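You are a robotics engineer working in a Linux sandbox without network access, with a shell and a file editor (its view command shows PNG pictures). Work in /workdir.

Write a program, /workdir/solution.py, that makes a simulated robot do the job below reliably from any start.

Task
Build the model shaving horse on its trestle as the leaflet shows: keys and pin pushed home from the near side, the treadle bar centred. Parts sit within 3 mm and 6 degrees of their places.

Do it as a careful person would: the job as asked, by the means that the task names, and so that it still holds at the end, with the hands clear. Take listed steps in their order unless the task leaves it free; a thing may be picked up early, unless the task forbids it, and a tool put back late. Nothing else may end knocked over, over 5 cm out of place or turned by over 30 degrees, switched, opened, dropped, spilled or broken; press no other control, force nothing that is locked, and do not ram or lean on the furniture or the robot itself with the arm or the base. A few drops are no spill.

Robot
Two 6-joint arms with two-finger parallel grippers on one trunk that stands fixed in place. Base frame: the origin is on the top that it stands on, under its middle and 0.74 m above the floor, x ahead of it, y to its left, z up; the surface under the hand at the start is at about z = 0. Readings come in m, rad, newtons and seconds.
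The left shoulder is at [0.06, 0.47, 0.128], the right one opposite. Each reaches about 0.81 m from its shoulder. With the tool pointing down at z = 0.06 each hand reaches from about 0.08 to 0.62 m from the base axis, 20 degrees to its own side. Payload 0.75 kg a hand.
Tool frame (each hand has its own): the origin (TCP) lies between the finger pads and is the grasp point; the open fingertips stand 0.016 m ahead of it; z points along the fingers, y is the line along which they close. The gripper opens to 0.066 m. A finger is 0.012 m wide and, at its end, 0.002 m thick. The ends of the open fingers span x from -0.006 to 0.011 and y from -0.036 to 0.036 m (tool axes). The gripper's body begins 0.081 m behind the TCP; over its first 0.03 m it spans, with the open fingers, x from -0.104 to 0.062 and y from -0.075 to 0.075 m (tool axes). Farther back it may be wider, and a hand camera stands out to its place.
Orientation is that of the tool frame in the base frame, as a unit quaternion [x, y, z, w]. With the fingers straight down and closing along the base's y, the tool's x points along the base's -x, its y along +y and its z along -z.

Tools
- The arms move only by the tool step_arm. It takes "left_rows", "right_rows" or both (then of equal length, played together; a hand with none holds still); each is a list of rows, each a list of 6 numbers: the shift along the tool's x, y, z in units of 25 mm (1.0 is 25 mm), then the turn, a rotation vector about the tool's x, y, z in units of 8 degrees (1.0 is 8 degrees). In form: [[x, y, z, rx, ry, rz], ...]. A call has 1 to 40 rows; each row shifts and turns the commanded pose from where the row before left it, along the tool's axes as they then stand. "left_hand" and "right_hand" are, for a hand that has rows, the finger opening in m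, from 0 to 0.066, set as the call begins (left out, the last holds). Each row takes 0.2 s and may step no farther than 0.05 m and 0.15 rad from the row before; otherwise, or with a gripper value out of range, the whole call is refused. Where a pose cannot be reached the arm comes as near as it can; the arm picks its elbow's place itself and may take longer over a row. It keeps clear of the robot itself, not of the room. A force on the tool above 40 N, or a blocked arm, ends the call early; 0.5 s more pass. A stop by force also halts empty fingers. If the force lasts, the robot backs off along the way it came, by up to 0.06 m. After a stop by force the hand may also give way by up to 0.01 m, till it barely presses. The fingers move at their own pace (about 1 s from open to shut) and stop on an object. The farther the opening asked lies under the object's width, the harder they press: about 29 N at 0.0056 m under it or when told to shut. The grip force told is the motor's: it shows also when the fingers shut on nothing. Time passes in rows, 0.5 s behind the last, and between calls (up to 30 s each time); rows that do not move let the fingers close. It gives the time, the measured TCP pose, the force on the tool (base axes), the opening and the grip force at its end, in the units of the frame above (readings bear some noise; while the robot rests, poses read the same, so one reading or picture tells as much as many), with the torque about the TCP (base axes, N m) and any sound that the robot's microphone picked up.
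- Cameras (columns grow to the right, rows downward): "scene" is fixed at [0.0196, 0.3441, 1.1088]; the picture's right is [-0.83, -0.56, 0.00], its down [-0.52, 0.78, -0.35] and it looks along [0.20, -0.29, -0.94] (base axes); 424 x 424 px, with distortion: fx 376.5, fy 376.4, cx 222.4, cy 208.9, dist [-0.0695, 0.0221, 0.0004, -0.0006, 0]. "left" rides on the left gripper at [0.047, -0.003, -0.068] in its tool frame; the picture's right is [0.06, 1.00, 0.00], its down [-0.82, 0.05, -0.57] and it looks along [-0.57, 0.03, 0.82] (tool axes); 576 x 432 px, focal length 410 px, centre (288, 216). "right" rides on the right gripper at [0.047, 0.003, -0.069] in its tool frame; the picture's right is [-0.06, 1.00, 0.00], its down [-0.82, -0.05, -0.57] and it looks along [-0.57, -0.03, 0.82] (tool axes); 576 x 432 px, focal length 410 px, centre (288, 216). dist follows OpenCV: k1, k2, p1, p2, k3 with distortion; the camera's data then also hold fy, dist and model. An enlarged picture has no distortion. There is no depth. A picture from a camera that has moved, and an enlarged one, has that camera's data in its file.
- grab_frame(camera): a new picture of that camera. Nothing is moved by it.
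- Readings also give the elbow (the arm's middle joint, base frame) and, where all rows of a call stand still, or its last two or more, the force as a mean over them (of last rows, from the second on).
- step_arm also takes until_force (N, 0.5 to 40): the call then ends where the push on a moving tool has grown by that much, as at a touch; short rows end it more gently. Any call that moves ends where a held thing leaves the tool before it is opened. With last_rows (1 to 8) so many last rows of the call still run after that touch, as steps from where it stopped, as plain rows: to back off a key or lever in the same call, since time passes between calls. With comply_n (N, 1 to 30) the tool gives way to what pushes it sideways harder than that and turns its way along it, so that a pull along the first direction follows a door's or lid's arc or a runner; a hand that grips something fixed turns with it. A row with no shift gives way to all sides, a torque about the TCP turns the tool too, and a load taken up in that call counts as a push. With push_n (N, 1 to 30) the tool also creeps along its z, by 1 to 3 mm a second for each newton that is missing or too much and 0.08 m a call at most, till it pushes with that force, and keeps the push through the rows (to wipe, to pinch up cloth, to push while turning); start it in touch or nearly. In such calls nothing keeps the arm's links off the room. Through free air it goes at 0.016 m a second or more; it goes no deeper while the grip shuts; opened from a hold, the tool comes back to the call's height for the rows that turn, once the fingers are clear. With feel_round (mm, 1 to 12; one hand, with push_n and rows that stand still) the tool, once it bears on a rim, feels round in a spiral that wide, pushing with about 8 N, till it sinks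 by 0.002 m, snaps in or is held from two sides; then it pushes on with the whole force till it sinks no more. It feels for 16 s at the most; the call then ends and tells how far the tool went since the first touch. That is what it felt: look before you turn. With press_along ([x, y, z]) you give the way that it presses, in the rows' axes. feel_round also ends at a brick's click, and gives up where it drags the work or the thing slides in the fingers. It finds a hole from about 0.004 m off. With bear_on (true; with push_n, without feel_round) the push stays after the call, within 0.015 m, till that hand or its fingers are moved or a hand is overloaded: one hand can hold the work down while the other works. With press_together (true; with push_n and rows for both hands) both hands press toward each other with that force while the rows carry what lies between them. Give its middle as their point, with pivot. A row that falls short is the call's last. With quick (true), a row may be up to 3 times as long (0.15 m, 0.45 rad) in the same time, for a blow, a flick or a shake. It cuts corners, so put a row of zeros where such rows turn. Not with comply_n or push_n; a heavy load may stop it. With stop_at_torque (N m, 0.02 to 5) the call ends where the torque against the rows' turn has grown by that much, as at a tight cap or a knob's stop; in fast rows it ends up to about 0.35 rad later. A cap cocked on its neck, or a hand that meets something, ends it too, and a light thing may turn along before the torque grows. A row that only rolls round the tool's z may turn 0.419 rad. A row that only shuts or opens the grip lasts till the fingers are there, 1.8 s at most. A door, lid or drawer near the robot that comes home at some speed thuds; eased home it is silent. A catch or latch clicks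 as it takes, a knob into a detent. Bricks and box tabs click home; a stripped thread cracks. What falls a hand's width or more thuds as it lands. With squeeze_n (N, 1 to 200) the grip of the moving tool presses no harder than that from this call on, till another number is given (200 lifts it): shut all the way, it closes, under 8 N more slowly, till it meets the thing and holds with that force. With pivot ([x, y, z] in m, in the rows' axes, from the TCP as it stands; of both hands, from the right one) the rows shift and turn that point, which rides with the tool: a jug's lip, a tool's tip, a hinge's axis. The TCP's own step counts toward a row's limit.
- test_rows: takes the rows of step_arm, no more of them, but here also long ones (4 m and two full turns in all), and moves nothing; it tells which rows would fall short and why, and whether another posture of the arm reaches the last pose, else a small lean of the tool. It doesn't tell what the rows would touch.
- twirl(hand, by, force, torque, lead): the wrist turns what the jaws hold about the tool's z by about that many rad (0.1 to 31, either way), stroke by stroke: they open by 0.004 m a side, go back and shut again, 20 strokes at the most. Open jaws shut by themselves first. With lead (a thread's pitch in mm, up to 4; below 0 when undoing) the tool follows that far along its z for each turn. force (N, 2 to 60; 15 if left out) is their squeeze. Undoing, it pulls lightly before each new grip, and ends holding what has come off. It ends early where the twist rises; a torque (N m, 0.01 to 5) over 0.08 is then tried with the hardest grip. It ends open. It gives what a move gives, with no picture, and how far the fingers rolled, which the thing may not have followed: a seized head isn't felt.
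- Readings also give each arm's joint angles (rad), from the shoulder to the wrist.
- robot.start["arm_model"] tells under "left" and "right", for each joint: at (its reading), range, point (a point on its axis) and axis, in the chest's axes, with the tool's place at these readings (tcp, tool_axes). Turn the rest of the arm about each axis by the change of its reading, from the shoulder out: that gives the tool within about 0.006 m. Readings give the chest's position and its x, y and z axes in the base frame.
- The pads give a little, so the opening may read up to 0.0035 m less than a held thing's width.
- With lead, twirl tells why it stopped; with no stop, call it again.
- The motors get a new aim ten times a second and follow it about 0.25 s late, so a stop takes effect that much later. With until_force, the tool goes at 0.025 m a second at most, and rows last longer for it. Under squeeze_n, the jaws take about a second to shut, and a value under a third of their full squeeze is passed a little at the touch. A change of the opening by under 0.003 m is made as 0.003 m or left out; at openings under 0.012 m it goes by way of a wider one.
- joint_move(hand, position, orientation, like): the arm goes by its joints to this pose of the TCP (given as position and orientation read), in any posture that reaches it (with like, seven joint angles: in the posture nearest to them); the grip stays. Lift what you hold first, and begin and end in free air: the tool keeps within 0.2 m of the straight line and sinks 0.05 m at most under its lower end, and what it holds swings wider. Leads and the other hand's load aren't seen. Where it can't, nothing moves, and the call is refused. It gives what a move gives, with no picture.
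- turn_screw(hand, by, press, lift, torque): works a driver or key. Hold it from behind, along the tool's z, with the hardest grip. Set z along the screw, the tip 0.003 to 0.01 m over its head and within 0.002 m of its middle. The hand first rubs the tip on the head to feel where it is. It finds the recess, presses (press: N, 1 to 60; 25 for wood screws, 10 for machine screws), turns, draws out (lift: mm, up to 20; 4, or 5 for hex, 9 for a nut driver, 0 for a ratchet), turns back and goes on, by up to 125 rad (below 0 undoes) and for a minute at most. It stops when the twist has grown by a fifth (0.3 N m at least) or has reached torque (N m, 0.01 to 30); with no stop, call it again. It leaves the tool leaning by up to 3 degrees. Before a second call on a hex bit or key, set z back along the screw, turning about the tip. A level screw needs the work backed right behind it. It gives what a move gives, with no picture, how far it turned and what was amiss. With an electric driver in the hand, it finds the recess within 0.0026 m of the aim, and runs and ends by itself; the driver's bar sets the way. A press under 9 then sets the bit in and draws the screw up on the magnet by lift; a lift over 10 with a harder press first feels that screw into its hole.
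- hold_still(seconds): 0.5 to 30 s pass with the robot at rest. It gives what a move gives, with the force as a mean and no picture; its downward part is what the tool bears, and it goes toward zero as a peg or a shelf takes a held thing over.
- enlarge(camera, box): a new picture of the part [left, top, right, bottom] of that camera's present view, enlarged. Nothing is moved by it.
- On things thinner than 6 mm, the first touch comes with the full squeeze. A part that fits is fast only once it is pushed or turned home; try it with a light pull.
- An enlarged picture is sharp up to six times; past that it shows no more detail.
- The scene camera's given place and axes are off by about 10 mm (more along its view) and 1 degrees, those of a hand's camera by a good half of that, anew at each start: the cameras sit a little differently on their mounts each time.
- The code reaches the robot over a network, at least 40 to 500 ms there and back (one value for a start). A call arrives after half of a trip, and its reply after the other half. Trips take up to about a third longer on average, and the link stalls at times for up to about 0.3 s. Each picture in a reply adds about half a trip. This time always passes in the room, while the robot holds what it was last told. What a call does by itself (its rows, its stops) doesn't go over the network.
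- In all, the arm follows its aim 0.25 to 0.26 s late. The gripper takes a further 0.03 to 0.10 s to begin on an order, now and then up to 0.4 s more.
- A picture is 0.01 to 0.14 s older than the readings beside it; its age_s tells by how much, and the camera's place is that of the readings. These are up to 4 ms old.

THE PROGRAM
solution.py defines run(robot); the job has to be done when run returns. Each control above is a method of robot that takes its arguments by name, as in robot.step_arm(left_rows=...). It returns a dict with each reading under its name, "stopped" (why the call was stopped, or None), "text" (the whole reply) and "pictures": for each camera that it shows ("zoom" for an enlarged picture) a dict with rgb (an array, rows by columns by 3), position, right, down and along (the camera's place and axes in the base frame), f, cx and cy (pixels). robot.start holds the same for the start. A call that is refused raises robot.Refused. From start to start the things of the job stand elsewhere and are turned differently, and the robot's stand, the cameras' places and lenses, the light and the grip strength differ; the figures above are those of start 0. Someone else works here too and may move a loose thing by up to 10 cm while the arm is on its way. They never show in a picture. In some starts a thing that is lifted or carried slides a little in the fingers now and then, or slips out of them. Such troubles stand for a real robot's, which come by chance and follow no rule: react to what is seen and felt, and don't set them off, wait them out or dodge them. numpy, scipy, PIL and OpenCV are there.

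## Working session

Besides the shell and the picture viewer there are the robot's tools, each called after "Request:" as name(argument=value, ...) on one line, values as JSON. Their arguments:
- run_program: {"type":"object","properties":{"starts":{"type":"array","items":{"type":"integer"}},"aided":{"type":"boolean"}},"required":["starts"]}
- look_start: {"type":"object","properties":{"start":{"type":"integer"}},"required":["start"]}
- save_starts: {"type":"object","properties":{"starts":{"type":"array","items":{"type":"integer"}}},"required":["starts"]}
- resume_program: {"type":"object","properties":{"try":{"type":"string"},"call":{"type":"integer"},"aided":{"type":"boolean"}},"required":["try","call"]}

Start 0 reads:
clock: 0.0
left_position: [0.3133, 0.1657, 0.2427]
left_orientation: [0.002, 1.0, 0.004, -0.003]
left_force: [0.2, 0.4, -0.1]
left_torque: [0.02, 0.0, -0.01]
left_finger_gap: 0.0659
left_grip_force: 0.1
left_joint angles: [0.876, 0.133, 0.0, 1.354, 0.0, 1.663, 0.873]
left_elbow: [0.1231, 0.3939, 0.4168]
right_position: [0.3483, -0.0653, 0.2409]
right_orientation: [-0.002, 1.0, -0.005, -0.004]
right_force: [-0.7, -0.4, -1.0]
right_torque: [-0.01, -0.03, 0.0]
right_finger_gap: 0.0659
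right_grip_force: 0.0
right_joint angles: [0.951, 0.583, 0.0, 0.667, 0.0, 1.906, 0.948]
right_elbow: [0.185, -0.2949, 0.346]
chest position: [0.0002, 0.0001, 0.1281]
chest axes: [[1.0, 0.0, 0.0], [0.0, 1.0, 0.0], [0.0, 0.0, 1.0]]
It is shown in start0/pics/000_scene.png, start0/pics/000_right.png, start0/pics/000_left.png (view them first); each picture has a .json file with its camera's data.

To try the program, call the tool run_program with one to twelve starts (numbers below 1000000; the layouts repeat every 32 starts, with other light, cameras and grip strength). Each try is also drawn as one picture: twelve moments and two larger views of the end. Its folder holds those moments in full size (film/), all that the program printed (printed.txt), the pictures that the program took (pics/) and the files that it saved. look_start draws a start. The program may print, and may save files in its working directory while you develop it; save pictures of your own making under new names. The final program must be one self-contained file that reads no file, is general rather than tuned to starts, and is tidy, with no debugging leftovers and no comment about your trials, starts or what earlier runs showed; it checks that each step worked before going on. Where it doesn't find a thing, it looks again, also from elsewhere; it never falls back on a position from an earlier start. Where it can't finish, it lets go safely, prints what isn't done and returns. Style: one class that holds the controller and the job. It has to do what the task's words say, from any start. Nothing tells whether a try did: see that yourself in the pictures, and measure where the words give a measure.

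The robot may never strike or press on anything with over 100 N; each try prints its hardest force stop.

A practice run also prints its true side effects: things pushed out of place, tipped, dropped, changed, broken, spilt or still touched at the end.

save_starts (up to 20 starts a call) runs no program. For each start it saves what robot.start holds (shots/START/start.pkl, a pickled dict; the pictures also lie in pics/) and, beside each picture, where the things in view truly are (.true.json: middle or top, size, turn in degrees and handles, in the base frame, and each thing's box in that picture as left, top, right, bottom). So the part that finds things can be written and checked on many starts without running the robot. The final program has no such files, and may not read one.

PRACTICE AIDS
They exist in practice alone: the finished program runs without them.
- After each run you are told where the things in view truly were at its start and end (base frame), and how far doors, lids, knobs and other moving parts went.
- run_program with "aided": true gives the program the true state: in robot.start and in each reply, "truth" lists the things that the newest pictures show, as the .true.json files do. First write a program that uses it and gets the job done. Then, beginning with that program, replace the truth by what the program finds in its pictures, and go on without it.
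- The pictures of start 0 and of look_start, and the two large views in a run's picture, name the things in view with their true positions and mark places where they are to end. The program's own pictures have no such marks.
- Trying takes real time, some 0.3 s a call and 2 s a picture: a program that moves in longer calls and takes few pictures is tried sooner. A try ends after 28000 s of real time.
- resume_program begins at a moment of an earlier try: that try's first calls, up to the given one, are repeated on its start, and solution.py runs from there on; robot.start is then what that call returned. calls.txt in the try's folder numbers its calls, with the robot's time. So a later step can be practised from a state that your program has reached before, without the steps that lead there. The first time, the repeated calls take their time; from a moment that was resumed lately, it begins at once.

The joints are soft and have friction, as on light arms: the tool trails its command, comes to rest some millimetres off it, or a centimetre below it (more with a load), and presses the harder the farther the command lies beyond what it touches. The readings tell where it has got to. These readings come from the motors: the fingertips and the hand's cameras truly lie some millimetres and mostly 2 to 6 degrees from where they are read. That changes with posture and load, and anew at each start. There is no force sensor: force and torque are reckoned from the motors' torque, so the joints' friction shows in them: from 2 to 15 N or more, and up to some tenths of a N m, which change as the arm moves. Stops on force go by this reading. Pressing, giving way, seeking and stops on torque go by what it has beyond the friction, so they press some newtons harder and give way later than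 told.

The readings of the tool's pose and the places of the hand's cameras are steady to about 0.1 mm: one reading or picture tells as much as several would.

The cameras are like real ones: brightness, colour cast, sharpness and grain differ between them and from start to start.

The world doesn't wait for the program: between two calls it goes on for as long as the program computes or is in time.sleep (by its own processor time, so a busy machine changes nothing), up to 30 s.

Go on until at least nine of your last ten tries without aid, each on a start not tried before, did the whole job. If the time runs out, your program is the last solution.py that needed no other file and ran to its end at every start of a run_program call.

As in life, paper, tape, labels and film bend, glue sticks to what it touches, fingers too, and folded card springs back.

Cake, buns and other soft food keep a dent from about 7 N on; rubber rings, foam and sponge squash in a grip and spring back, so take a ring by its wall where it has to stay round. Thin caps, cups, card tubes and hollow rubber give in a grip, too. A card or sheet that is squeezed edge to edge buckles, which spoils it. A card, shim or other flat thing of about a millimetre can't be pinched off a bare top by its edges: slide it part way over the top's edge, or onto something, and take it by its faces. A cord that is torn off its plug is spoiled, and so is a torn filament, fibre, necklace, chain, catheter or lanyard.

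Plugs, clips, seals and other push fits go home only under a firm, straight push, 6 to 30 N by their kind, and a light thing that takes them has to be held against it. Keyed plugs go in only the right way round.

```bash
cd /workdir; ls -laR . | head -50; cat start0/pics/*.json; nproc; free -g; python3 -c "import cv2, scipy, numpy; print(cv2.__version__, scipy.__version__, numpy.__version__)"; pip list 2>/dev/null
```

```text
.:
total 16
drwxr-xr-x  4 agent agent 4096 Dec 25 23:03 .
drwxr-xr-x 22 root  root  4096 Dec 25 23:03 ..
drwxr-xr-x  2 agent agent 4096 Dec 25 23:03 pics
drwxr-xr-x  3 agent agent 4096 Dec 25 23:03 start0

./pics:
total 8
drwxr-xr-x 2 agent agent 4096 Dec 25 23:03 .
drwxr-xr-x 4 agent agent 4096 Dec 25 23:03 ..

./start0:
total 12
drwxr-xr-x 3 agent agent 4096 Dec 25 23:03 .
drwxr-xr-x 4 agent agent 4096 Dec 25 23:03 ..
drwxr-xr-x 2 agent agent 4096 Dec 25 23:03 pics

./start0/pics:
total 868
drwxr-xr-x 2 agent agent   4096 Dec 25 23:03 .
drwxr-xr-x 3 agent agent   4096 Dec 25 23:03 ..
-rw-r--r-- 1 agent agent    198 Jan  1  1970 000_left.json
-rw-r--r-- 1 agent agent 290317 Jan  1  1970 000_left.png
-rw-r--r-- 1 agent agent    201 Jan  1  1970 000_right.json
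-rw-r--r-- 1 agent agent 291089 Jan  1  1970 000_right.png
-rw-r--r-- 1 agent agent    277 Jan  1  1970 000_scene.json
-rw-r--r-- 1 agent agent 281340 Jan  1  1970 000_scene.png
{"position": [0.2665, 0.1635, 0.3121], "right": [-0.0577, 0.9983, 0.0072], "down": [0.8202, 0.0433, 0.5704], "along": [0.5692, 0.0388, -0.8213], "f": 410.3, "cx": 288.0, "cy": 216.0, "age_s": 0.018}{"position": [0.3025, -0.0636, 0.3096], "right": [0.0558, 0.9983, -0.0112], "down": [0.8217, -0.0396, 0.5686], "along": [0.5672, -0.0409, -0.8225], "f": 410.3, "cx": 288.0, "cy": 216.0, "age_s": 0.021}{"position": [0.0196, 0.3441, 1.1088], "right": [-0.8288, -0.5595, 0.0], "down": [-0.5241, 0.7763, -0.3503], "along": [0.196, -0.2903, -0.9366], "f": 376.5, "cx": 222.4, "cy": 208.9, "fy": 376.4, "dist": [-0.0695, 0.0221, 0.0004, -0.0006, 0], "model": "radial", "age_s": 0.042}2
               total        used        free      shared  buff/cache   available
Mem:               3           0           3           0           0           3
Swap:              0           0           0
4.12.0 1.16.1 2.3.5
```

View /workdir/start0/pics/000_scene.png

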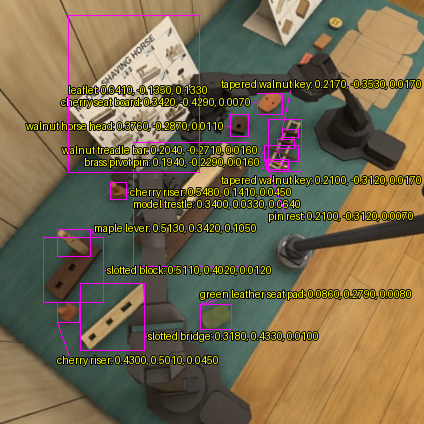

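View /workdir/start0/pics/000_left.png

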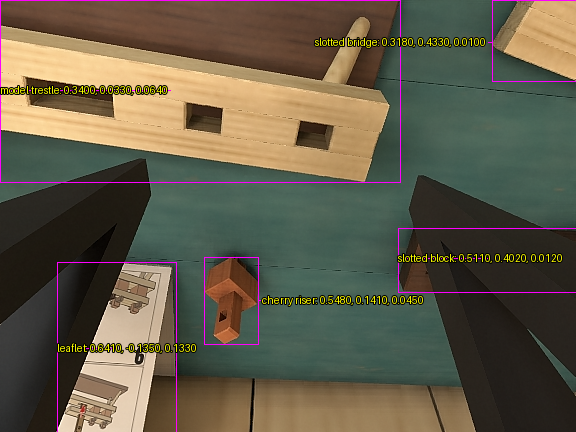

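View /workdir/start0/pics/000_right.png

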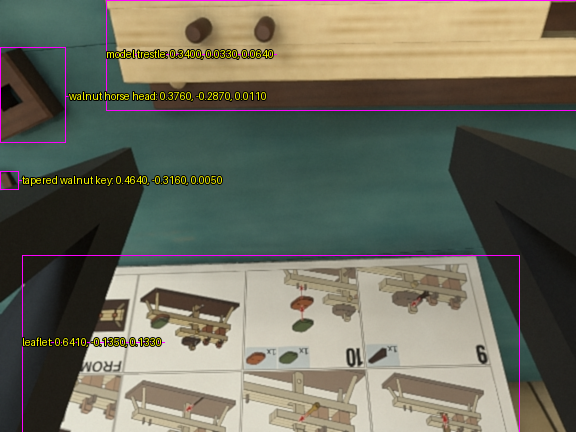

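Request:
save_starts(starts=[0,1,2,3,4,5,6,7,8,9,10,11,12,13,14,15])

```text
shots/0: start.pkl, pics/000_scene.true.json, pics/000_right.true.json, pics/000_left.true.json
shots/1: start.pkl, pics/000_scene.true.json, pics/000_right.true.json, pics/000_left.true.json
shots/2: start.pkl, pics/000_scene.true.json, pics/000_right.true.json, pics/000_left.true.json
shots/3: start.pkl, pics/000_scene.true.json, pics/000_right.true.json, pics/000_left.true.json
shots/4: start.pkl, pics/000_scene.true.json, pics/000_right.true.json, pics/000_left.true.json
shots/5: start.pkl, pics/000_scene.true.json, pics/000_right.true.json, pics/000_left.true.json
shots/6: start.pkl, pics/000_scene.true.json, pics/000_right.true.json, pics/000_left.true.json
shots/7: start.pkl, pics/000_scene.true.json, pics/000_right.true.json, pics/000_left.true.json
shots/8: start.pkl, pics/000_scene.true.json, pics/000_right.true.json, pics/000_left.true.json
shots/9: start.pkl, pics/000_scene.true.json, pics/000_right.true.json, pics/000_left.true.json
shots/10: start.pkl, pics/000_scene.true.json, pics/000_right.true.json, pics/000_left.true.json
shots/11: start.pkl, pics/000_scene.true.json, pics/000_right.true.json, pics/000_left.true.json
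shots/12: start.pkl, pics/000_scene.true.json, pics/000_right.true.json, pics/000_left.true.json
shots/13: start.pkl, pics/000_scene.true.json, pics/000_right.true.json, pics/000_left.true.json
shots/14: start.pkl, pics/000_scene.true.json, pics/000_right.true.json, pics/000_left.true.json
shots/15: start.pkl, pics/000_scene.true.json, pics/000_right.true.json, pics/000_left.true.json
```

Request:
save_starts(starts=[16,17,18,19,20,21,22,23,24,25,26,27,28,29,30,31])

```text
shots/16: start.pkl, pics/000_scene.true.json, pics/000_right.true.json, pics/000_left.true.json
shots/17: start.pkl, pics/000_scene.true.json, pics/000_right.true.json, pics/000_left.true.json
shots/18: start.pkl, pics/000_scene.true.json, pics/000_right.true.json, pics/000_left.true.json
shots/19: start.pkl, pics/000_scene.true.json, pics/000_right.true.json, pics/000_left.true.json
shots/20: start.pkl, pics/000_scene.true.json, pics/000_right.true.json, pics/000_left.true.json
shots/21: start.pkl, pics/000_scene.true.json, pics/000_right.true.json, pics/000_left.true.json
shots/22: start.pkl, pics/000_scene.true.json, pics/000_right.true.json, pics/000_left.true.json
shots/23: start.pkl, pics/000_scene.true.json, pics/000_right.true.json, pics/000_left.true.json
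shots/24: start.pkl, pics/000_scene.true.json, pics/000_right.true.json, pics/000_left.true.json
shots/25: start.pkl, pics/000_scene.true.json, pics/000_right.true.json, pics/000_left.true.json
shots/26: start.pkl, pics/000_scene.true.json, pics/000_right.true.json, pics/000_left.true.json
shots/27: start.pkl, pics/000_scene.true.json, pics/000_right.true.json, pics/000_left.true.json
shots/28: start.pkl, pics/000_scene.true.json, pics/000_right.true.json, pics/000_left.true.json
shots/29: start.pkl, pics/000_scene.true.json, pics/000_right.true.json, pics/000_left.true.json
shots/30: start.pkl, pics/000_scene.true.json, pics/000_right.true.json, pics/000_left.true.json
shots/31: start.pkl, pics/000_scene.true.json, pics/000_right.true.json, pics/000_left.true.json
```

```bash
cd /workdir; ls -la shots/0 shots/0/pics; cat shots/0/pics/000_scene.true.json; echo; python3 -c "
import pickle
s=pickle.load(open('shots/0/start.pkl','rb'))
for k,v in s.items():
    if k=='pictures':
        for c,p in v.items(): print(c,{a:(b.shape if a=='rgb' else b) for a,b in p.items()})
    else: print(k,v)
"
```

```text
shots/0:
total 2004
drwxr-xr-x  3 agent agent    4096 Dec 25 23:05 .
drwxr-xr-x 34 agent agent    4096 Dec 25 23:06 ..
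drwxr-xr-x  2 agent agent    4096 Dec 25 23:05 pics
-rw-r--r--  1 agent agent 2037102 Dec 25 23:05 start.pkl

shots/0/pics:
total 876
drwxr-xr-x 2 agent agent   4096 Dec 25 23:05 .
drwxr-xr-x 3 agent agent   4096 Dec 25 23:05 ..
-rw-r--r-- 1 agent agent    198 Jan  1  1970 000_left.json
-rw-r--r-- 1 agent agent 297185 Jan  1  1970 000_left.png
-rw-r--r-- 1 agent agent   2491 Jan  1  1970 000_left.true.json
-rw-r--r-- 1 agent agent    201 Jan  1  1970 000_right.json
-rw-r--r-- 1 agent agent 296347 Jan  1  1970 000_right.png
-rw-r--r-- 1 agent agent   2460 Jan  1  1970 000_right.true.json
-rw-r--r-- 1 agent agent    277 Jan  1  1970 000_scene.json
-rw-r--r-- 1 agent agent 266078 Jan  1  1970 000_scene.png
-rw-r--r-- 1 agent agent   2780 Jan  1  1970 000_scene.true.json
{"time_s": 0.0, "things": [{"name": "model trestle", "centre": [0.34, 0.033, 0.064], "size": [0.41, 0.13, 0.128], "yaw": -94.0, "tilt": 0, "foot_top_z": [0.0, 0.128], "box": [133, 142, 249, 266]}, {"name": "cherry riser", "centre": [0.43, 0.501, 0.045], "size": [0.03, 0.042, 0.09], "yaw": 5.0, "tilt": 0, "foot_top_z": [0.0, 0.09], "box": [57, 302, 79, 322]}, {"name": "cherry riser", "centre": [0.548, 0.141, 0.045], "size": [0.03, 0.042, 0.09], "yaw": 131.0, "tilt": 0, "foot_top_z": [0.0, 0.09], "box": [110, 182, 126, 199]}, {"name": "slotted bridge", "centre": [0.318, 0.433, 0.01], "size": [0.22, 0.044, 0.02], "yaw": -103.0, "tilt": 0, "foot_top_z": [0.0, 0.02], "box": [80, 283, 144, 350]}, {"name": "maple lever", "centre": [0.513, 0.342, 0.105], "size": [0.026, 0.014, 0.195], "yaw": -88.0, "tilt": 0, "foot_top_z": [0.008, 0.203], "box": [57, 229, 90, 256]}, {"name": "walnut horse head", "centre": [0.376, -0.287, 0.011], "size": [0.066, 0.048, 0.022], "yaw": -72.0, "tilt": 0, "foot_top_z": [0.0, 0.022], "box":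 [230, 114, 248, 136]}, {"name": "brass pivot pin", "centre": [0.194, -0.229, 0.016], "size": [0.014, 0.014, 0.073], "yaw": -81.0, "tilt": 90, "foot_top_z": [0.009, 0.023], "box": [266, 159, 288, 169]}, {"name": "walnut treadle bar", "centre": [0.204, -0.271, 0.016], "size": [0.009, 0.009, 0.12], "yaw": -81.0, "tilt": 90, "foot_top_z": [0.012, 0.021], "box": [264, 145, 298, 161]}, {"name": "tapered walnut key", "centre": [0.21, -0.312, 0.017], "size": [0.008, 0.056, 0.015], "yaw": -81.0, "tilt": 5, "foot_top_z": [0.007, 0.027], "box": [277, 139, 294, 148]}, {"name": "tapered walnut key", "centre": [0.217, -0.353, 0.017], "size": [0.008, 0.056, 0.015], "yaw": -81.0, "tilt": 5, "foot_top_z": [0.007, 0.027], "box": [282, 129, 298, 137]}, {"name": "tapered walnut key", "centre": [0.464, -0.316, 0.005], "size": [0.008, 0.056, 0.015], "yaw": 96.0, "tilt": 5, "foot_top_z": [-0.005, 0.015]}, {"name": "cherry seat board", "centre": [0.342, -0.429, 0.007], "size": [0.058, 0.092, 0.014], "yaw": -8.0, "tilt": 0, "foot_top_z": [0.0, 0.014], "box": [257, 93, 282, 114]}, {"name": "green leather seat pad", "centre": [0.086, 0.279, 0.008], "size": [0.054, 0.084, 0.015], "yaw": 148.0, "tilt": 0, "foot_top_z": [0.0, 0.015], "box": [200, 304, 231, 329]}, {"name": "leaflet", "centre": [0.641, -0.135, 0.133], "size": [0.42, 0.193, 0.265], "yaw": -92.0, "tilt": 0, "foot_top_z": [0.0, 0.265], "box": [68, 15, 199, 172]}, {"name": "pin rest", "centre": [0.21, -0.312, 0.007], "size": [0.2, 0.04, 0.015], "yaw": -81.0, "tilt": 0, "foot_top_z": [0.0, 0.015], "box": [268, 119, 301, 171]}, {"name": "slotted block", "centre": [0.511, 0.402, 0.012], "size": [0.18, 0.07, 0.024], "yaw": -88.0, "tilt": 0, "foot_top_z": [0.0, 0.024], "box": [43, 237, 103, 302]}]}
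stopped None
text clock: 0.0
left_position: [0.3133, 0.1657, 0.2427]
left_orientation: [0.002, 1.0, 0.004, -0.003]
left_force: [0.2, 0.4, -0.1]
left_torque: [0.02, 0.0, -0.01]
left_finger_gap: 0.0659
left_grip_force: 0.1
left_joint angles: [0.876, 0.133, 0.0, 1.354, 0.0, 1.663, 0.873]
left_elbow: [0.1231, 0.3939, 0.4168]
right_position: [0.3483, -0.0653, 0.2409]
right_orientation: [-0.002, 1.0, -0.005, -0.004]
right_force: [-0.7, -0.4, -1.0]
right_torque: [-0.01, -0.03, 0.0]
right_finger_gap: 0.0659
right_grip_force: 0.0
right_joint angles: [0.951, 0.583, 0.0, 0.667, 0.0, 1.906, 0.948]
right_elbow: [0.185, -0.2949, 0.346]
chest position: [0.0002, 0.0001, 0.1281]
chest axes: [[1.0, 0.0, 0.0], [0.0, 1.0, 0.0], [0.0, 0.0, 1.0]]
clock 0.0
left_position [0.3133, 0.1657, 0.2427]
left_orientation [0.002, 1.0, 0.004, -0.003]
left_force [0.2, 0.4, -0.1]
left_torque [0.02, 0.0, -0.01]
left_finger_gap 0.0659
left_grip_force 0.1
left_joint angles [0.876, 0.133, 0.0, 1.354, 0.0, 1.663, 0.873]
left_elbow [0.1231, 0.3939, 0.4168]
right_position [0.3483, -0.0653, 0.2409]
right_orientation [-0.002, 1.0, -0.005, -0.004]
right_force [-0.7, -0.4, -1.0]
right_torque [-0.01, -0.03, 0.0]
right_finger_gap 0.0659
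right_grip_force 0.0
right_joint angles [0.951, 0.583, 0.0, 0.667, 0.0, 1.906, 0.948]
right_elbow [0.185, -0.2949, 0.346]
chest position [0.0002, 0.0001, 0.1281]
chest axes [[1.0, 0.0, 0.0], [0.0, 1.0, 0.0], [0.0, 0.0, 1.0]]
scene {'position': array([0.0196, 0.3441, 1.1088]), 'right': array([-0.8288, -0.5595,  0.    ]), 'down': array([-0.5241,  0.7763, -0.3503]), 'along': array([ 0.196 , -0.2903, -0.9366]), 'f': 376.5, 'cx': 222.4, 'cy': 208.9, 'fy': 376.4, 'dist': array([-0.0695,  0.0221,  0.0004, -0.0006,  0.    ]), 'model': 'radial', 'age_s': 0.042, 'rgb': (424, 424, 3)}
right {'position': array([ 0.3025, -0.0636,  0.3096]), 'right': array([ 0.0558,  0.9983, -0.0112]), 'down': array([ 0.8217, -0.0396,  0.5686]), 'along': array([ 0.5672, -0.0409, -0.8225]), 'f': 410.3, 'cx': 288.0, 'cy': 216.0, 'age_s': 0.021, 'rgb': (432, 576, 3)}
left {'position': array([0.2665, 0.1635, 0.3121]), 'right': array([-0.0577,  0.9983,  0.0072]), 'down': array([0.8202, 0.0433, 0.5704]), 'along': array([ 0.5692,  0.0388, -0.8213]), 'f': 410.3, 'cx': 288.0, 'cy': 216.0, 'age_s': 0.018, 'rgb': (432, 576, 3)}
arm_model {'left': {'at': [0.87633, 0.13317, 0.0, 1.35472, 0.00035, 1.66295, 0.87284], 'range': [[-3.05433, 3.05433], [-1.81514, 1.22173], [0.0, 0.0], [0.03491, 3.10669], [-3.05433, 3.05433], [-1.8326, 2.19911], [-3.05433, 3.05433]], 'point': [[0.06, 0.47, -0.048], [0.06, 0.47, 0.0], [0.06, 0.47, 0.0], [0.1233, 0.3941, 0.2895], [0.2508, 0.2409, 0.306], [0.3146, 0.1643, 0.3143], [0.3139, 0.165, 0.2096]], 'axis': [[0.0, 0.0, -1.0], [0.7684, 0.64, 0.0], [0.0, 0.0, 0.0], [0.7684, 0.64, 0.0], [-0.6378, 0.7658, -0.0828], [0.7684, 0.6399, -0.0004], [0.0063, -0.0069, 1.0]], 'slides': [False, False, False, False, False, False, False], 'tcp': [0.3134, 0.1657, 0.1146], 'tool_axes': [[-1.0, 0.0027, 0.0055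], [0.0028, 1.0, 0.0068], [-0.0055, 0.0069, -1.0]]}, 'right': {'at': [0.95155, 0.58277, 0.0, 0.66672, 0.0007, 1.9059, 0.94771], 'range': [[-3.05433, 3.05433], [-1.81514, 1.22173], [0.0, 0.0], [0.03491, 3.10669], [-3.05433, 3.05433], [-1.8326, 2.19911], [-3.05433, 3.05433]], 'point': [[0.06, -0.47, -0.048], [0.06, -0.47, 0.0], [0.06, -0.47, 0.0], [0.1847, -0.2951, 0.2177], [0.2949, -0.1405, 0.2809], [0.3499, -0.0633, 0.3125], [0.349, -0.0644, 0.2077]], 'axis': [[0.0, 0.0, 1.0], [-0.8143, 0.5805, 0.0], [0.0, 0.0, 0.0], [-0.8143, 0.5805, 0.0], [0.5508, 0.7726, 0.3158], [-0.8144, 0.5803, 0.0007], [-0.0086, -0.0108, -0.9999]], 'slides': [False, False, False, False, False, False, False], 'tcp': [0.3483, -0.0654, 0.1128], 'tool_axes': [[-1.0, -0.0032, 0.0078], [-0.0033, 0.9999, -0.0108], [-0.0078, -0.0108, -0.9999]]}}
```

Request:
look_start(start=1)

```text
clock: 0.0
left_position: [0.3083, 0.1751, 0.2422]
left_orientation: [0.001, 1.0, 0.005, -0.004]
left_force: [0.4, 0.3, -0.1]
left_torque: [0.03, -0.07, 0.01]
left_finger_gap: 0.0659
left_grip_force: 0.1
left_joint angles: [0.871, 0.099, 0.0, 1.401, 0.0, 1.655, 0.869]
left_elbow: [0.117, 0.4019, 0.421]
right_position: [0.3291, -0.1312, 0.2415]
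right_orientation: [-0.001, 1.0, -0.005, -0.004]
right_force: [1.5, 0.6, -0.2]
right_torque: [0.06, -0.03, -0.03]
right_finger_gap: 0.0659
right_grip_force: 0.0
right_joint angles: [0.899, 0.272, 0.0, 1.164, 0.0, 1.719, 0.897]
right_elbow: [0.1459, -0.3618, 0.401]
chest position: [0.0, 0.0001, 0.128]
chest axes: [[1.0, 0.0, 0.0], [0.0, 1.0, 0.0], [0.0, 0.0, 1.0]]
pictures: runs/003_start1/pics/000_scene.png, runs/003_start1/pics/000_right.png, runs/003_start1/pics/000_left.png
```

```bash
cd /workdir; python3 -c "
from PIL import Image
W=Image.new('RGB',(424*4,424*3))
for i in range(12):
    W.paste(Image.open(f'shots/{i}/pics/000_scene.png'),((i%4)*424,(i//4)*424))
W.save('/tmp/m.png')
"
python3 - <<'E'
import json
for s in range(32):
    t=json.load(open(f'/workdir/shots/{s}/pics/000_scene.true.json'))['things']
    print(s, len(t), ' | '.join(f"{x['name'].split()[-1]} {x['centre'][0]:.2f},{x['centre'][1]:.2f},{x['centre'][2]:.3f},{x['yaw']:.0f}" for x in t))
E
```

```text
0 16 trestle 0.34,0.03,0.064,-94 | riser 0.43,0.50,0.045,5 | riser 0.55,0.14,0.045,131 | bridge 0.32,0.43,0.010,-103 | lever 0.51,0.34,0.105,-88 | head 0.38,-0.29,0.011,-72 | pin 0.19,-0.23,0.016,-81 | bar 0.20,-0.27,0.016,-81 | key 0.21,-0.31,0.017,-81 | key 0.22,-0.35,0.017,-81 | key 0.46,-0.32,0.005,96 | board 0.34,-0.43,0.007,-8 | pad 0.09,0.28,0.008,148 | leaflet 0.64,-0.14,0.133,-92 | rest 0.21,-0.31,0.007,-81 | block 0.51,0.40,0.012,-88
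1 15 trestle 0.35,0.03,0.064,-94 | riser 0.58,0.32,0.045,92 | riser 0.62,0.40,0.045,83 | bridge 0.28,0.46,0.010,-90 | lever 0.39,0.35,0.105,-84 | head 0.46,-0.24,0.011,-1 | pin 0.34,-0.22,0.016,-92 | bar 0.34,-0.26,0.016,-92 | key 0.23,-0.29,0.005,68 | key 0.44,-0.47,0.005,116 | board 0.45,-0.39,0.007,-177 | pad 0.10,0.29,0.008,-31 | rest 0.34,-0.30,0.007,-92 | block 0.38,0.41,0.012,-84 | leaflet 0.63,-0.10,0.133,-86
2 15 trestle 0.37,0.04,0.064,-90 | riser 0.55,0.15,0.045,-36 | riser 0.40,0.31,0.045,166 | bridge 0.28,0.38,0.010,-62 | lever 0.48,0.32,0.105,-81 | head 0.46,-0.23,0.011,-105 | pin 0.34,-0.21,0.016,-89 | bar 0.35,-0.26,0.016,-89 | key 0.44,-0.42,0.005,-27 | key 0.27,-0.42,0.005,145 | board 0.44,-0.34,0.007,100 | pad 0.18,0.11,0.008,-140 | rest 0.35,-0.30,0.007,-89 | leaflet 0.64,-0.13,0.133,-90 | block 0.47,0.38,0.012,-81
3 15 trestle 0.34,0.03,0.064,-84 | riser 0.47,0.13,0.045,76 | riser 0.61,0.49,0.045,-120 | bridge 0.36,0.38,0.010,-96 | head 0.47,-0.24,0.011,19 | pin 0.35,-0.24,0.016,-91 | bar 0.35,-0.28,0.016,-91 | key 0.35,-0.32,0.017,-91 | key 0.19,-0.35,0.005,54 | key 0.46,-0.50,0.005,89 | board 0.45,-0.37,0.007,-137 | pad 0.23,0.32,0.008,-16 | rest 0.35,-0.32,0.007,-91 | leaflet 0.64,-0.14,0.133,-91 | block 0.45,0.37,0.012,-90
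4 16 trestle 0.35,0.02,0.064,-99 | riser 0.65,0.33,0.015,-148 | riser 0.62,0.45,0.045,14 | bridge 0.40,0.37,0.010,-74 | lever 0.58,0.21,0.105,-58 | head 0.19,-0.07,0.011,-129 | pin 0.33,-0.22,0.016,-90 | bar 0.33,-0.26,0.016,-90 | key 0.39,-0.31,0.005,-14 | key 0.43,-0.39,0.005,29 | key 0.17,-0.39,0.005,32 | board 0.47,-0.29,0.007,-89 | pad 0.20,0.37,0.008,59 | rest 0.33,-0.30,0.007,-90 | block 0.55,0.26,0.012,-58 | leaflet 0.64,-0.17,0.133,-90
5 16 trestle 0.32,-0.01,0.064,-90 | riser 0.55,0.06,0.045,-26 | riser 0.50,0.25,0.045,174 | bridge 0.29,0.33,0.010,-90 | lever 0.36,0.30,0.105,-93 | head 0.17,-0.21,0.011,74 | pin 0.28,-0.27,0.016,-90 | bar 0.28,-0.31,0.016,-90 | key 0.13,-0.30,0.005,113 | key 0.41,-0.31,0.005,78 | key 0.21,-0.42,0.005,177 | board 0.42,-0.44,0.007,23 | pad 0.07,0.19,0.008,-84 | rest 0.28,-0.35,0.007,-90 | leaflet 0.58,-0.20,0.133,-90 | block 0.36,0.36,0.012,-93
6 16 trestle 0.40,0.04,0.064,-90 | riser 0.64,0.34,0.045,-1 | riser 0.25,0.14,0.045,-135 | bridge 0.28,0.44,0.010,-53 | lever 0.43,0.32,0.105,-93 | head 0.26,-0.15,0.011,-164 | pin 0.32,-0.23,0.016,-86 | bar 0.33,-0.27,0.016,-86 | key 0.16,-0.31,0.005,90 | key 0.45,-0.23,0.005,-22 | key 0.40,-0.45,0.005,-126 | board 0.48,-0.42,0.007,-12 | pad 0.15,0.16,0.008,162 | block 0.44,0.38,0.012,-93 | rest 0.33,-0.31,0.007,-86 | leaflet 0.65,-0.10,0.133,-90
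7 16 trestle 0.34,0.03,0.064,-90 | riser 0.44,0.45,0.045,-46 | riser 0.49,0.01,0.045,-74 | bridge 0.32,0.41,0.010,-97 | lever 0.54,0.27,0.105,-101 | head 0.46,-0.45,0.011,-105 | pin 0.23,-0.22,0.016,-78 | bar 0.24,-0.26,0.016,-78 | key 0.25,-0.30,0.017,-78 | key 0.37,-0.42,0.005,116 | key 0.21,-0.44,0.005,57 | board 0.42,-0.27,0.007,25 | pad 0.19,0.13,0.008,37 | rest 0.25,-0.30,0.007,-78 | leaflet 0.64,-0.11,0.133,-89 | block 0.56,0.32,0.012,-101
8 15 trestle 0.32,0.04,0.064,-90 | riser 0.43,0.19,0.045,172 | riser 0.55,0.45,0.045,-40 | bridge 0.35,0.40,0.010,-82 | lever 0.50,0.25,0.105,-100 | head 0.13,0.03,0.011,163 | pin 0.29,-0.22,0.016,-92 | bar 0.29,-0.26,0.016,-92 | key 0.29,-0.35,0.017,-92 | key 0.36,-0.43,0.005,-138 | board 0.39,-0.33,0.007,-101 | pad 0.17,0.33,0.008,-156 | block 0.51,0.31,0.012,-100 | leaflet 0.56,-0.20,0.133,-90 | rest 0.29,-0.31,0.007,-92
9 16 trestle 0.33,0.03,0.064,-81 | riser 0.63,0.43,0.045,-128 | riser 0.54,0.45,0.045,-151 | bridge 0.31,0.42,0.010,-94 | lever 0.45,0.30,0.105,-81 | head 0.51,0.11,0.011,147 | pin 0.36,-0.25,0.016,-92 | bar 0.36,-0.29,0.016,-92 | key 0.22,-0.32,0.005,-149 | key 0.39,-0.43,0.005,-164 | key 0.24,-0.40,0.005,56 | board 0.48,-0.32,0.007,168 | pad 0.15,0.30,0.008,5 | rest 0.36,-0.34,0.007,-92 | block 0.45,0.36,0.012,-81 | leaflet 0.64,-0.18,0.133,-87
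10 14 trestle 0.36,0.04,0.064,-92 | riser 0.66,0.36,0.045,-21 | riser 0.51,0.27,0.045,-62 | bridge 0.31,0.39,0.010,-81 | lever 0.45,0.35,0.105,-96 | head 0.46,-0.27,0.011,126 | pin 0.34,-0.23,0.016,-93 | bar 0.34,-0.28,0.016,-93 | key 0.14,-0.30,0.005,134 | board 0.44,-0.39,0.007,88 | pad 0.18,0.37,0.008,12 | block 0.45,0.41,0.012,-96 | rest 0.34,-0.32,0.007,-93 | leaflet 0.64,-0.18,0.133,-94
11 16 trestle 0.40,0.05,0.064,-89 | riser 0.41,0.42,0.045,96 | riser 0.58,0.19,0.045,-141 | bridge 0.19,0.34,0.010,80 | lever 0.55,0.32,0.105,-70 | head 0.21,-0.37,0.011,131 | pin 0.37,-0.20,0.016,-100 | bar 0.37,-0.25,0.016,-100 | key 0.36,-0.29,0.017,-100 | key 0.23,-0.27,0.005,-174 | key 0.31,-0.43,0.005,-46 | board 0.57,-0.43,0.007,175 | pad 0.27,0.13,0.008,-126 | rest 0.36,-0.29,0.007,-100 | leaflet 0.61,-0.14,0.133,-97 | block 0.53,0.38,0.012,-70
12 16 trestle 0.36,0.03,0.064,-90 | riser 0.48,0.16,0.045,62 | riser 0.66,0.32,0.045,99 | bridge 0.31,0.37,0.010,-91 | lever 0.43,0.31,0.105,-105 | head 0.21,-0.09,0.011,89 | pin 0.35,-0.22,0.016,-86 | bar 0.35,-0.26,0.016,-86 | key 0.27,-0.32,0.005,116 | key 0.36,-0.34,0.017,-86 | key 0.14,-0.36,0.005,70 | board 0.48,-0.43,0.007,2 | pad 0.14,0.29,0.008,134 | block 0.45,0.37,0.012,-105 | rest 0.36,-0.30,0.007,-86 | leaflet 0.62,-0.12,0.133,-89
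13 16 trestle 0.34,-0.01,0.064,-95 | riser 0.13,0.07,0.045,-137 | riser 0.52,0.18,0.045,-129 | bridge 0.25,0.39,0.010,-78 | lever 0.38,0.31,0.105,-95 | head 0.15,-0.17,0.011,-171 | pin 0.28,-0.30,0.016,-89 | bar 0.29,-0.34,0.016,-89 | key 0.39,-0.26,0.005,-45 | key 0.29,-0.42,0.017,-89 | key 0.41,-0.35,0.005,-160 | board 0.14,-0.31,0.007,-163 | pad 0.09,0.26,0.008,78 | leaflet 0.58,-0.12,0.133,-91 | rest 0.29,-0.38,0.007,-89 | block 0.39,0.37,0.012,-95
14 15 trestle 0.39,-0.01,0.064,-87 | riser 0.30,0.26,0.045,73 | riser 0.45,0.48,0.045,-157 | bridge 0.27,0.41,0.010,-152 | lever 0.56,0.20,0.105,-93 | head 0.20,-0.18,0.011,142 | pin 0.35,-0.26,0.016,-87 | bar 0.36,-0.30,0.016,-87 | key 0.36,-0.34,0.017,-87 | key 0.21,-0.42,0.005,-157 | board 0.45,-0.41,0.007,-81 | pad 0.17,-0.03,0.008,-84 | rest 0.36,-0.34,0.007,-87 | leaflet 0.63,-0.23,0.133,-90 | block 0.56,0.27,0.012,-93
15 15 trestle 0.34,0.03,0.064,-89 | riser 0.61,0.40,0.045,-28 | riser 0.38,0.28,0.045,39 | bridge 0.24,0.37,0.010,-90 | lever 0.45,0.31,0.105,-92 | head 0.47,-0.03,0.011,-174 | pin 0.36,-0.23,0.016,-91 | bar 0.36,-0.27,0.016,-91 | key 0.47,-0.20,0.005,-86 | key 0.36,-0.35,0.017,-91 | board 0.26,-0.51,0.007,105 | pad 0.55,0.17,0.008,-83 | rest 0.36,-0.31,0.007,-91 | leaflet 0.64,-0.18,0.133,-89 | block 0.46,0.37,0.012,-92
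16 16 trestle 0.24,0.02,0.064,-89 | riser 0.45,0.33,0.045,35 | riser 0.21,0.41,0.045,65 | bridge 0.49,0.15,0.010,-89 | lever 0.32,0.28,0.105,-82 | head 0.31,-0.35,0.011,-76 | pin 0.21,-0.22,0.016,-87 | bar 0.22,-0.26,0.016,-87 | key 0.07,-0.26,0.005,-9 | key 0.23,-0.34,0.017,-87 | key 0.34,-0.45,0.005,-150 | board 0.21,-0.51,0.007,7 | pad 0.09,0.17,0.008,-115 | leaflet 0.51,-0.23,0.133,-82 | rest 0.22,-0.30,0.007,-87 | block 0.31,0.34,0.012,-82
17 16 trestle 0.36,-0.03,0.064,-100 | riser 0.51,0.17,0.045,72 | riser 0.47,0.25,0.045,-107 | bridge 0.36,0.48,0.010,9 | lever 0.36,0.26,0.105,-81 | head 0.12,-0.26,0.011,141 | pin 0.29,-0.29,0.016,-88 | bar 0.29,-0.33,0.016,-88 | key 0.29,-0.37,0.017,-88 | key 0.22,-0.49,0.005,-60 | key 0.26,-0.55,0.005,-132 | board 0.41,-0.48,0.007,-48 | pad 0.10,0.24,0.008,-120 | block 0.35,0.32,0.012,-81 | leaflet 0.59,-0.19,0.133,-87 | rest 0.29,-0.37,0.007,-88
18 16 trestle 0.37,0.04,0.064,-88 | riser 0.44,0.57,0.045,-108 | riser 0.17,0.21,0.045,141 | bridge 0.33,0.39,0.010,-158 | lever 0.54,0.29,0.105,-108 | head 0.46,-0.35,0.011,33 | pin 0.35,-0.20,0.016,-91 | bar 0.35,-0.25,0.016,-91 | key 0.35,-0.29,0.017,-91 | key 0.38,-0.37,0.015,75 | key 0.28,-0.47,0.005,-122 | board 0.14,-0.30,0.007,137 | pad 0.23,0.12,0.008,39 | rest 0.35,-0.29,0.007,-91 | leaflet 0.62,-0.12,0.133,-92 | block 0.56,0.35,0.012,-108
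19 16 trestle 0.41,0.05,0.064,-95 | riser 0.57,0.17,0.045,80 | riser 0.64,0.41,0.015,-35 | bridge 0.14,0.08,0.010,-178 | lever 0.52,0.31,0.105,-87 | head 0.16,-0.32,0.011,125 | pin 0.33,-0.22,0.016,-90 | bar 0.33,-0.26,0.016,-90 | key 0.33,-0.30,0.017,-90 | key 0.42,-0.41,0.005,-73 | key 0.24,-0.40,0.005,-13 | board 0.44,-0.34,0.007,-84 | pad 0.18,0.28,0.008,-77 | rest 0.33,-0.30,0.007,-90 | leaflet 0.62,-0.13,0.133,-94 | block 0.52,0.37,0.012,-87
20 16 trestle 0.28,-0.03,0.064,-91 | riser 0.40,-0.01,0.045,-116 | riser 0.12,0.18,0.045,-14 | bridge 0.27,0.41,0.010,91 | lever 0.41,0.29,0.105,-91 | head 0.42,-0.53,0.011,-158 | pin 0.16,-0.28,0.016,-54 | bar 0.19,-0.31,0.016,-54 | key 0.21,-0.35,0.017,-54 | key 0.42,-0.30,0.005,-97 | key 0.33,-0.46,0.005,43 | board 0.43,-0.39,0.007,-1 | pad 0.51,0.10,0.008,4 | leaflet 0.58,-0.21,0.133,-93 | rest 0.21,-0.35,0.007,-54 | block 0.41,0.35,0.012,-91
21 16 trestle 0.36,-0.02,0.064,-100 | riser 0.18,0.25,0.045,86 | riser 0.59,0.22,0.045,-4 | bridge 0.29,0.45,0.010,-155 | lever 0.46,0.28,0.105,-87 | head 0.14,-0.34,0.011,-107 | pin 0.33,-0.27,0.016,-90 | bar 0.33,-0.31,0.016,-90 | key 0.33,-0.35,0.017,-90 | key 0.45,-0.45,0.005,-139 | key 0.23,-0.49,0.005,-27 | board 0.43,-0.56,0.007,177 | pad 0.17,0.07,0.008,85 | rest 0.33,-0.35,0.007,-90 | leaflet 0.60,-0.22,0.133,-94 | block 0.46,0.34,0.012,-87
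22 16 trestle 0.36,0.02,0.064,-88 | riser 0.61,0.20,0.045,86 | riser 0.23,0.25,0.045,-79 | bridge 0.34,0.36,0.010,-85 | lever 0.46,0.36,0.105,-84 | head 0.21,-0.03,0.011,145 | pin 0.26,-0.24,0.016,-90 | bar 0.26,-0.28,0.016,-90 | key 0.26,-0.33,0.017,-90 | key 0.26,-0.37,0.017,-90 | key 0.38,-0.41,0.005,-76 | board 0.45,-0.25,0.007,-179 | pad 0.10,0.13,0.008,112 | rest 0.26,-0.33,0.007,-90 | leaflet 0.64,-0.15,0.133,-92 | block 0.46,0.42,0.012,-84
23 16 trestle 0.39,0.03,0.064,-86 | riser 0.61,0.39,0.045,63 | riser 0.40,0.36,0.045,5 | bridge 0.33,0.40,0.010,-96 | lever 0.46,0.30,0.105,-86 | head 0.24,0.00,0.011,-88 | pin 0.37,-0.26,0.016,-102 | bar 0.37,-0.30,0.016,-102 | key 0.36,-0.34,0.017,-102 | key 0.35,-0.39,0.017,-102 | key 0.18,-0.35,0.005,-28 | board 0.57,-0.45,0.007,26 | pad 0.18,0.20,0.008,-16 | rest 0.36,-0.34,0.007,-102 | block 0.46,0.36,0.012,-86 | leaflet 0.65,-0.14,0.133,-90
24 15 trestle 0.29,0.05,0.064,-93 | riser 0.12,0.34,0.045,-35 | riser 0.49,0.09,0.045,-101 | bridge 0.54,0.36,0.010,-98 | lever 0.34,0.34,0.105,-90 | head 0.36,-0.33,0.011,-139 | pin 0.20,-0.20,0.016,-75 | bar 0.21,-0.24,0.016,-75 | key 0.22,-0.28,0.017,-75 | key 0.23,-0.32,0.005,19 | board 0.09,-0.25,0.007,21 | pad 0.15,0.10,0.008,-42 | leaflet 0.53,-0.24,0.133,-87 | rest 0.22,-0.28,0.007,-75 | block 0.34,0.40,0.012,-90
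25 16 trestle 0.29,0.03,0.064,105 | riser 0.27,0.35,0.025,1 | riser 0.10,0.05,0.045,141 | bridge 0.23,0.42,0.010,-86 | lever 0.34,0.30,0.105,-101 | head 0.08,-0.11,0.011,104 | pin 0.23,-0.22,0.016,-90 | bar 0.23,-0.26,0.016,-90 | key 0.29,-0.31,0.005,-46 | key 0.40,-0.34,0.005,135 | key 0.34,-0.42,0.005,-148 | board 0.02,-0.32,0.007,82 | pad 0.09,0.30,0.008,72 | leaflet 0.54,-0.21,0.133,-89 | block 0.35,0.36,0.012,-101 | rest 0.23,-0.30,0.007,-90
26 16 trestle 0.36,-0.01,0.064,81 | riser 0.55,0.36,0.045,154 | riser 0.14,0.14,0.045,164 | bridge 0.22,0.36,0.010,-98 | lever 0.39,0.31,0.105,-90 | head 0.13,-0.13,0.011,-20 | pin 0.29,-0.26,0.016,-93 | bar 0.29,-0.30,0.016,-93 | key 0.38,-0.29,0.005,160 | key 0.43,-0.37,0.005,84 | key 0.41,-0.43,0.005,-56 | board 0.29,-0.53,0.007,-132 | pad 0.19,-0.02,0.008,-8 | rest 0.29,-0.35,0.007,-93 | leaflet 0.58,-0.27,0.133,-89 | block 0.39,0.37,0.012,-90
27 16 trestle 0.30,0.02,0.064,-87 | riser 0.60,0.18,0.045,-4 | riser 0.11,0.11,0.045,23 | bridge 0.29,0.36,0.010,-96 | lever 0.40,0.35,0.105,-101 | head 0.39,-0.48,0.011,-104 | pin 0.28,-0.22,0.016,-90 | bar 0.28,-0.26,0.016,-90 | key 0.13,-0.29,0.005,155 | key 0.36,-0.39,0.005,-114 | key 0.27,-0.38,0.017,53 | board 0.45,-0.37,0.007,163 | pad 0.06,0.21,0.008,-114 | leaflet 0.53,-0.07,0.133,-92 | rest 0.28,-0.30,0.007,-90 | block 0.41,0.41,0.012,-101
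28 16 trestle 0.32,-0.03,0.064,-89 | riser 0.60,0.12,0.045,11 | riser 0.49,0.42,0.045,-2 | bridge 0.09,0.21,0.010,-84 | lever 0.32,0.29,0.105,-118 | head 0.44,-0.21,0.011,-68 | pin 0.26,-0.27,0.016,-90 | bar 0.27,-0.31,0.016,-90 | key 0.27,-0.35,0.017,-90 | key 0.27,-0.40,0.017,-90 | key 0.39,-0.51,0.005,-13 | board 0.41,-0.34,0.007,32 | pad 0.17,-0.02,0.008,-144 | leaflet 0.59,-0.20,0.133,-89 | rest 0.27,-0.35,0.007,-90 | block 0.34,0.35,0.012,-118Traceback (most recent call last):
  File "<stdin>", line 4, in <module>
  File "<stdin>", line 4, in <genexpr>
KeyError: 'yaw'
```

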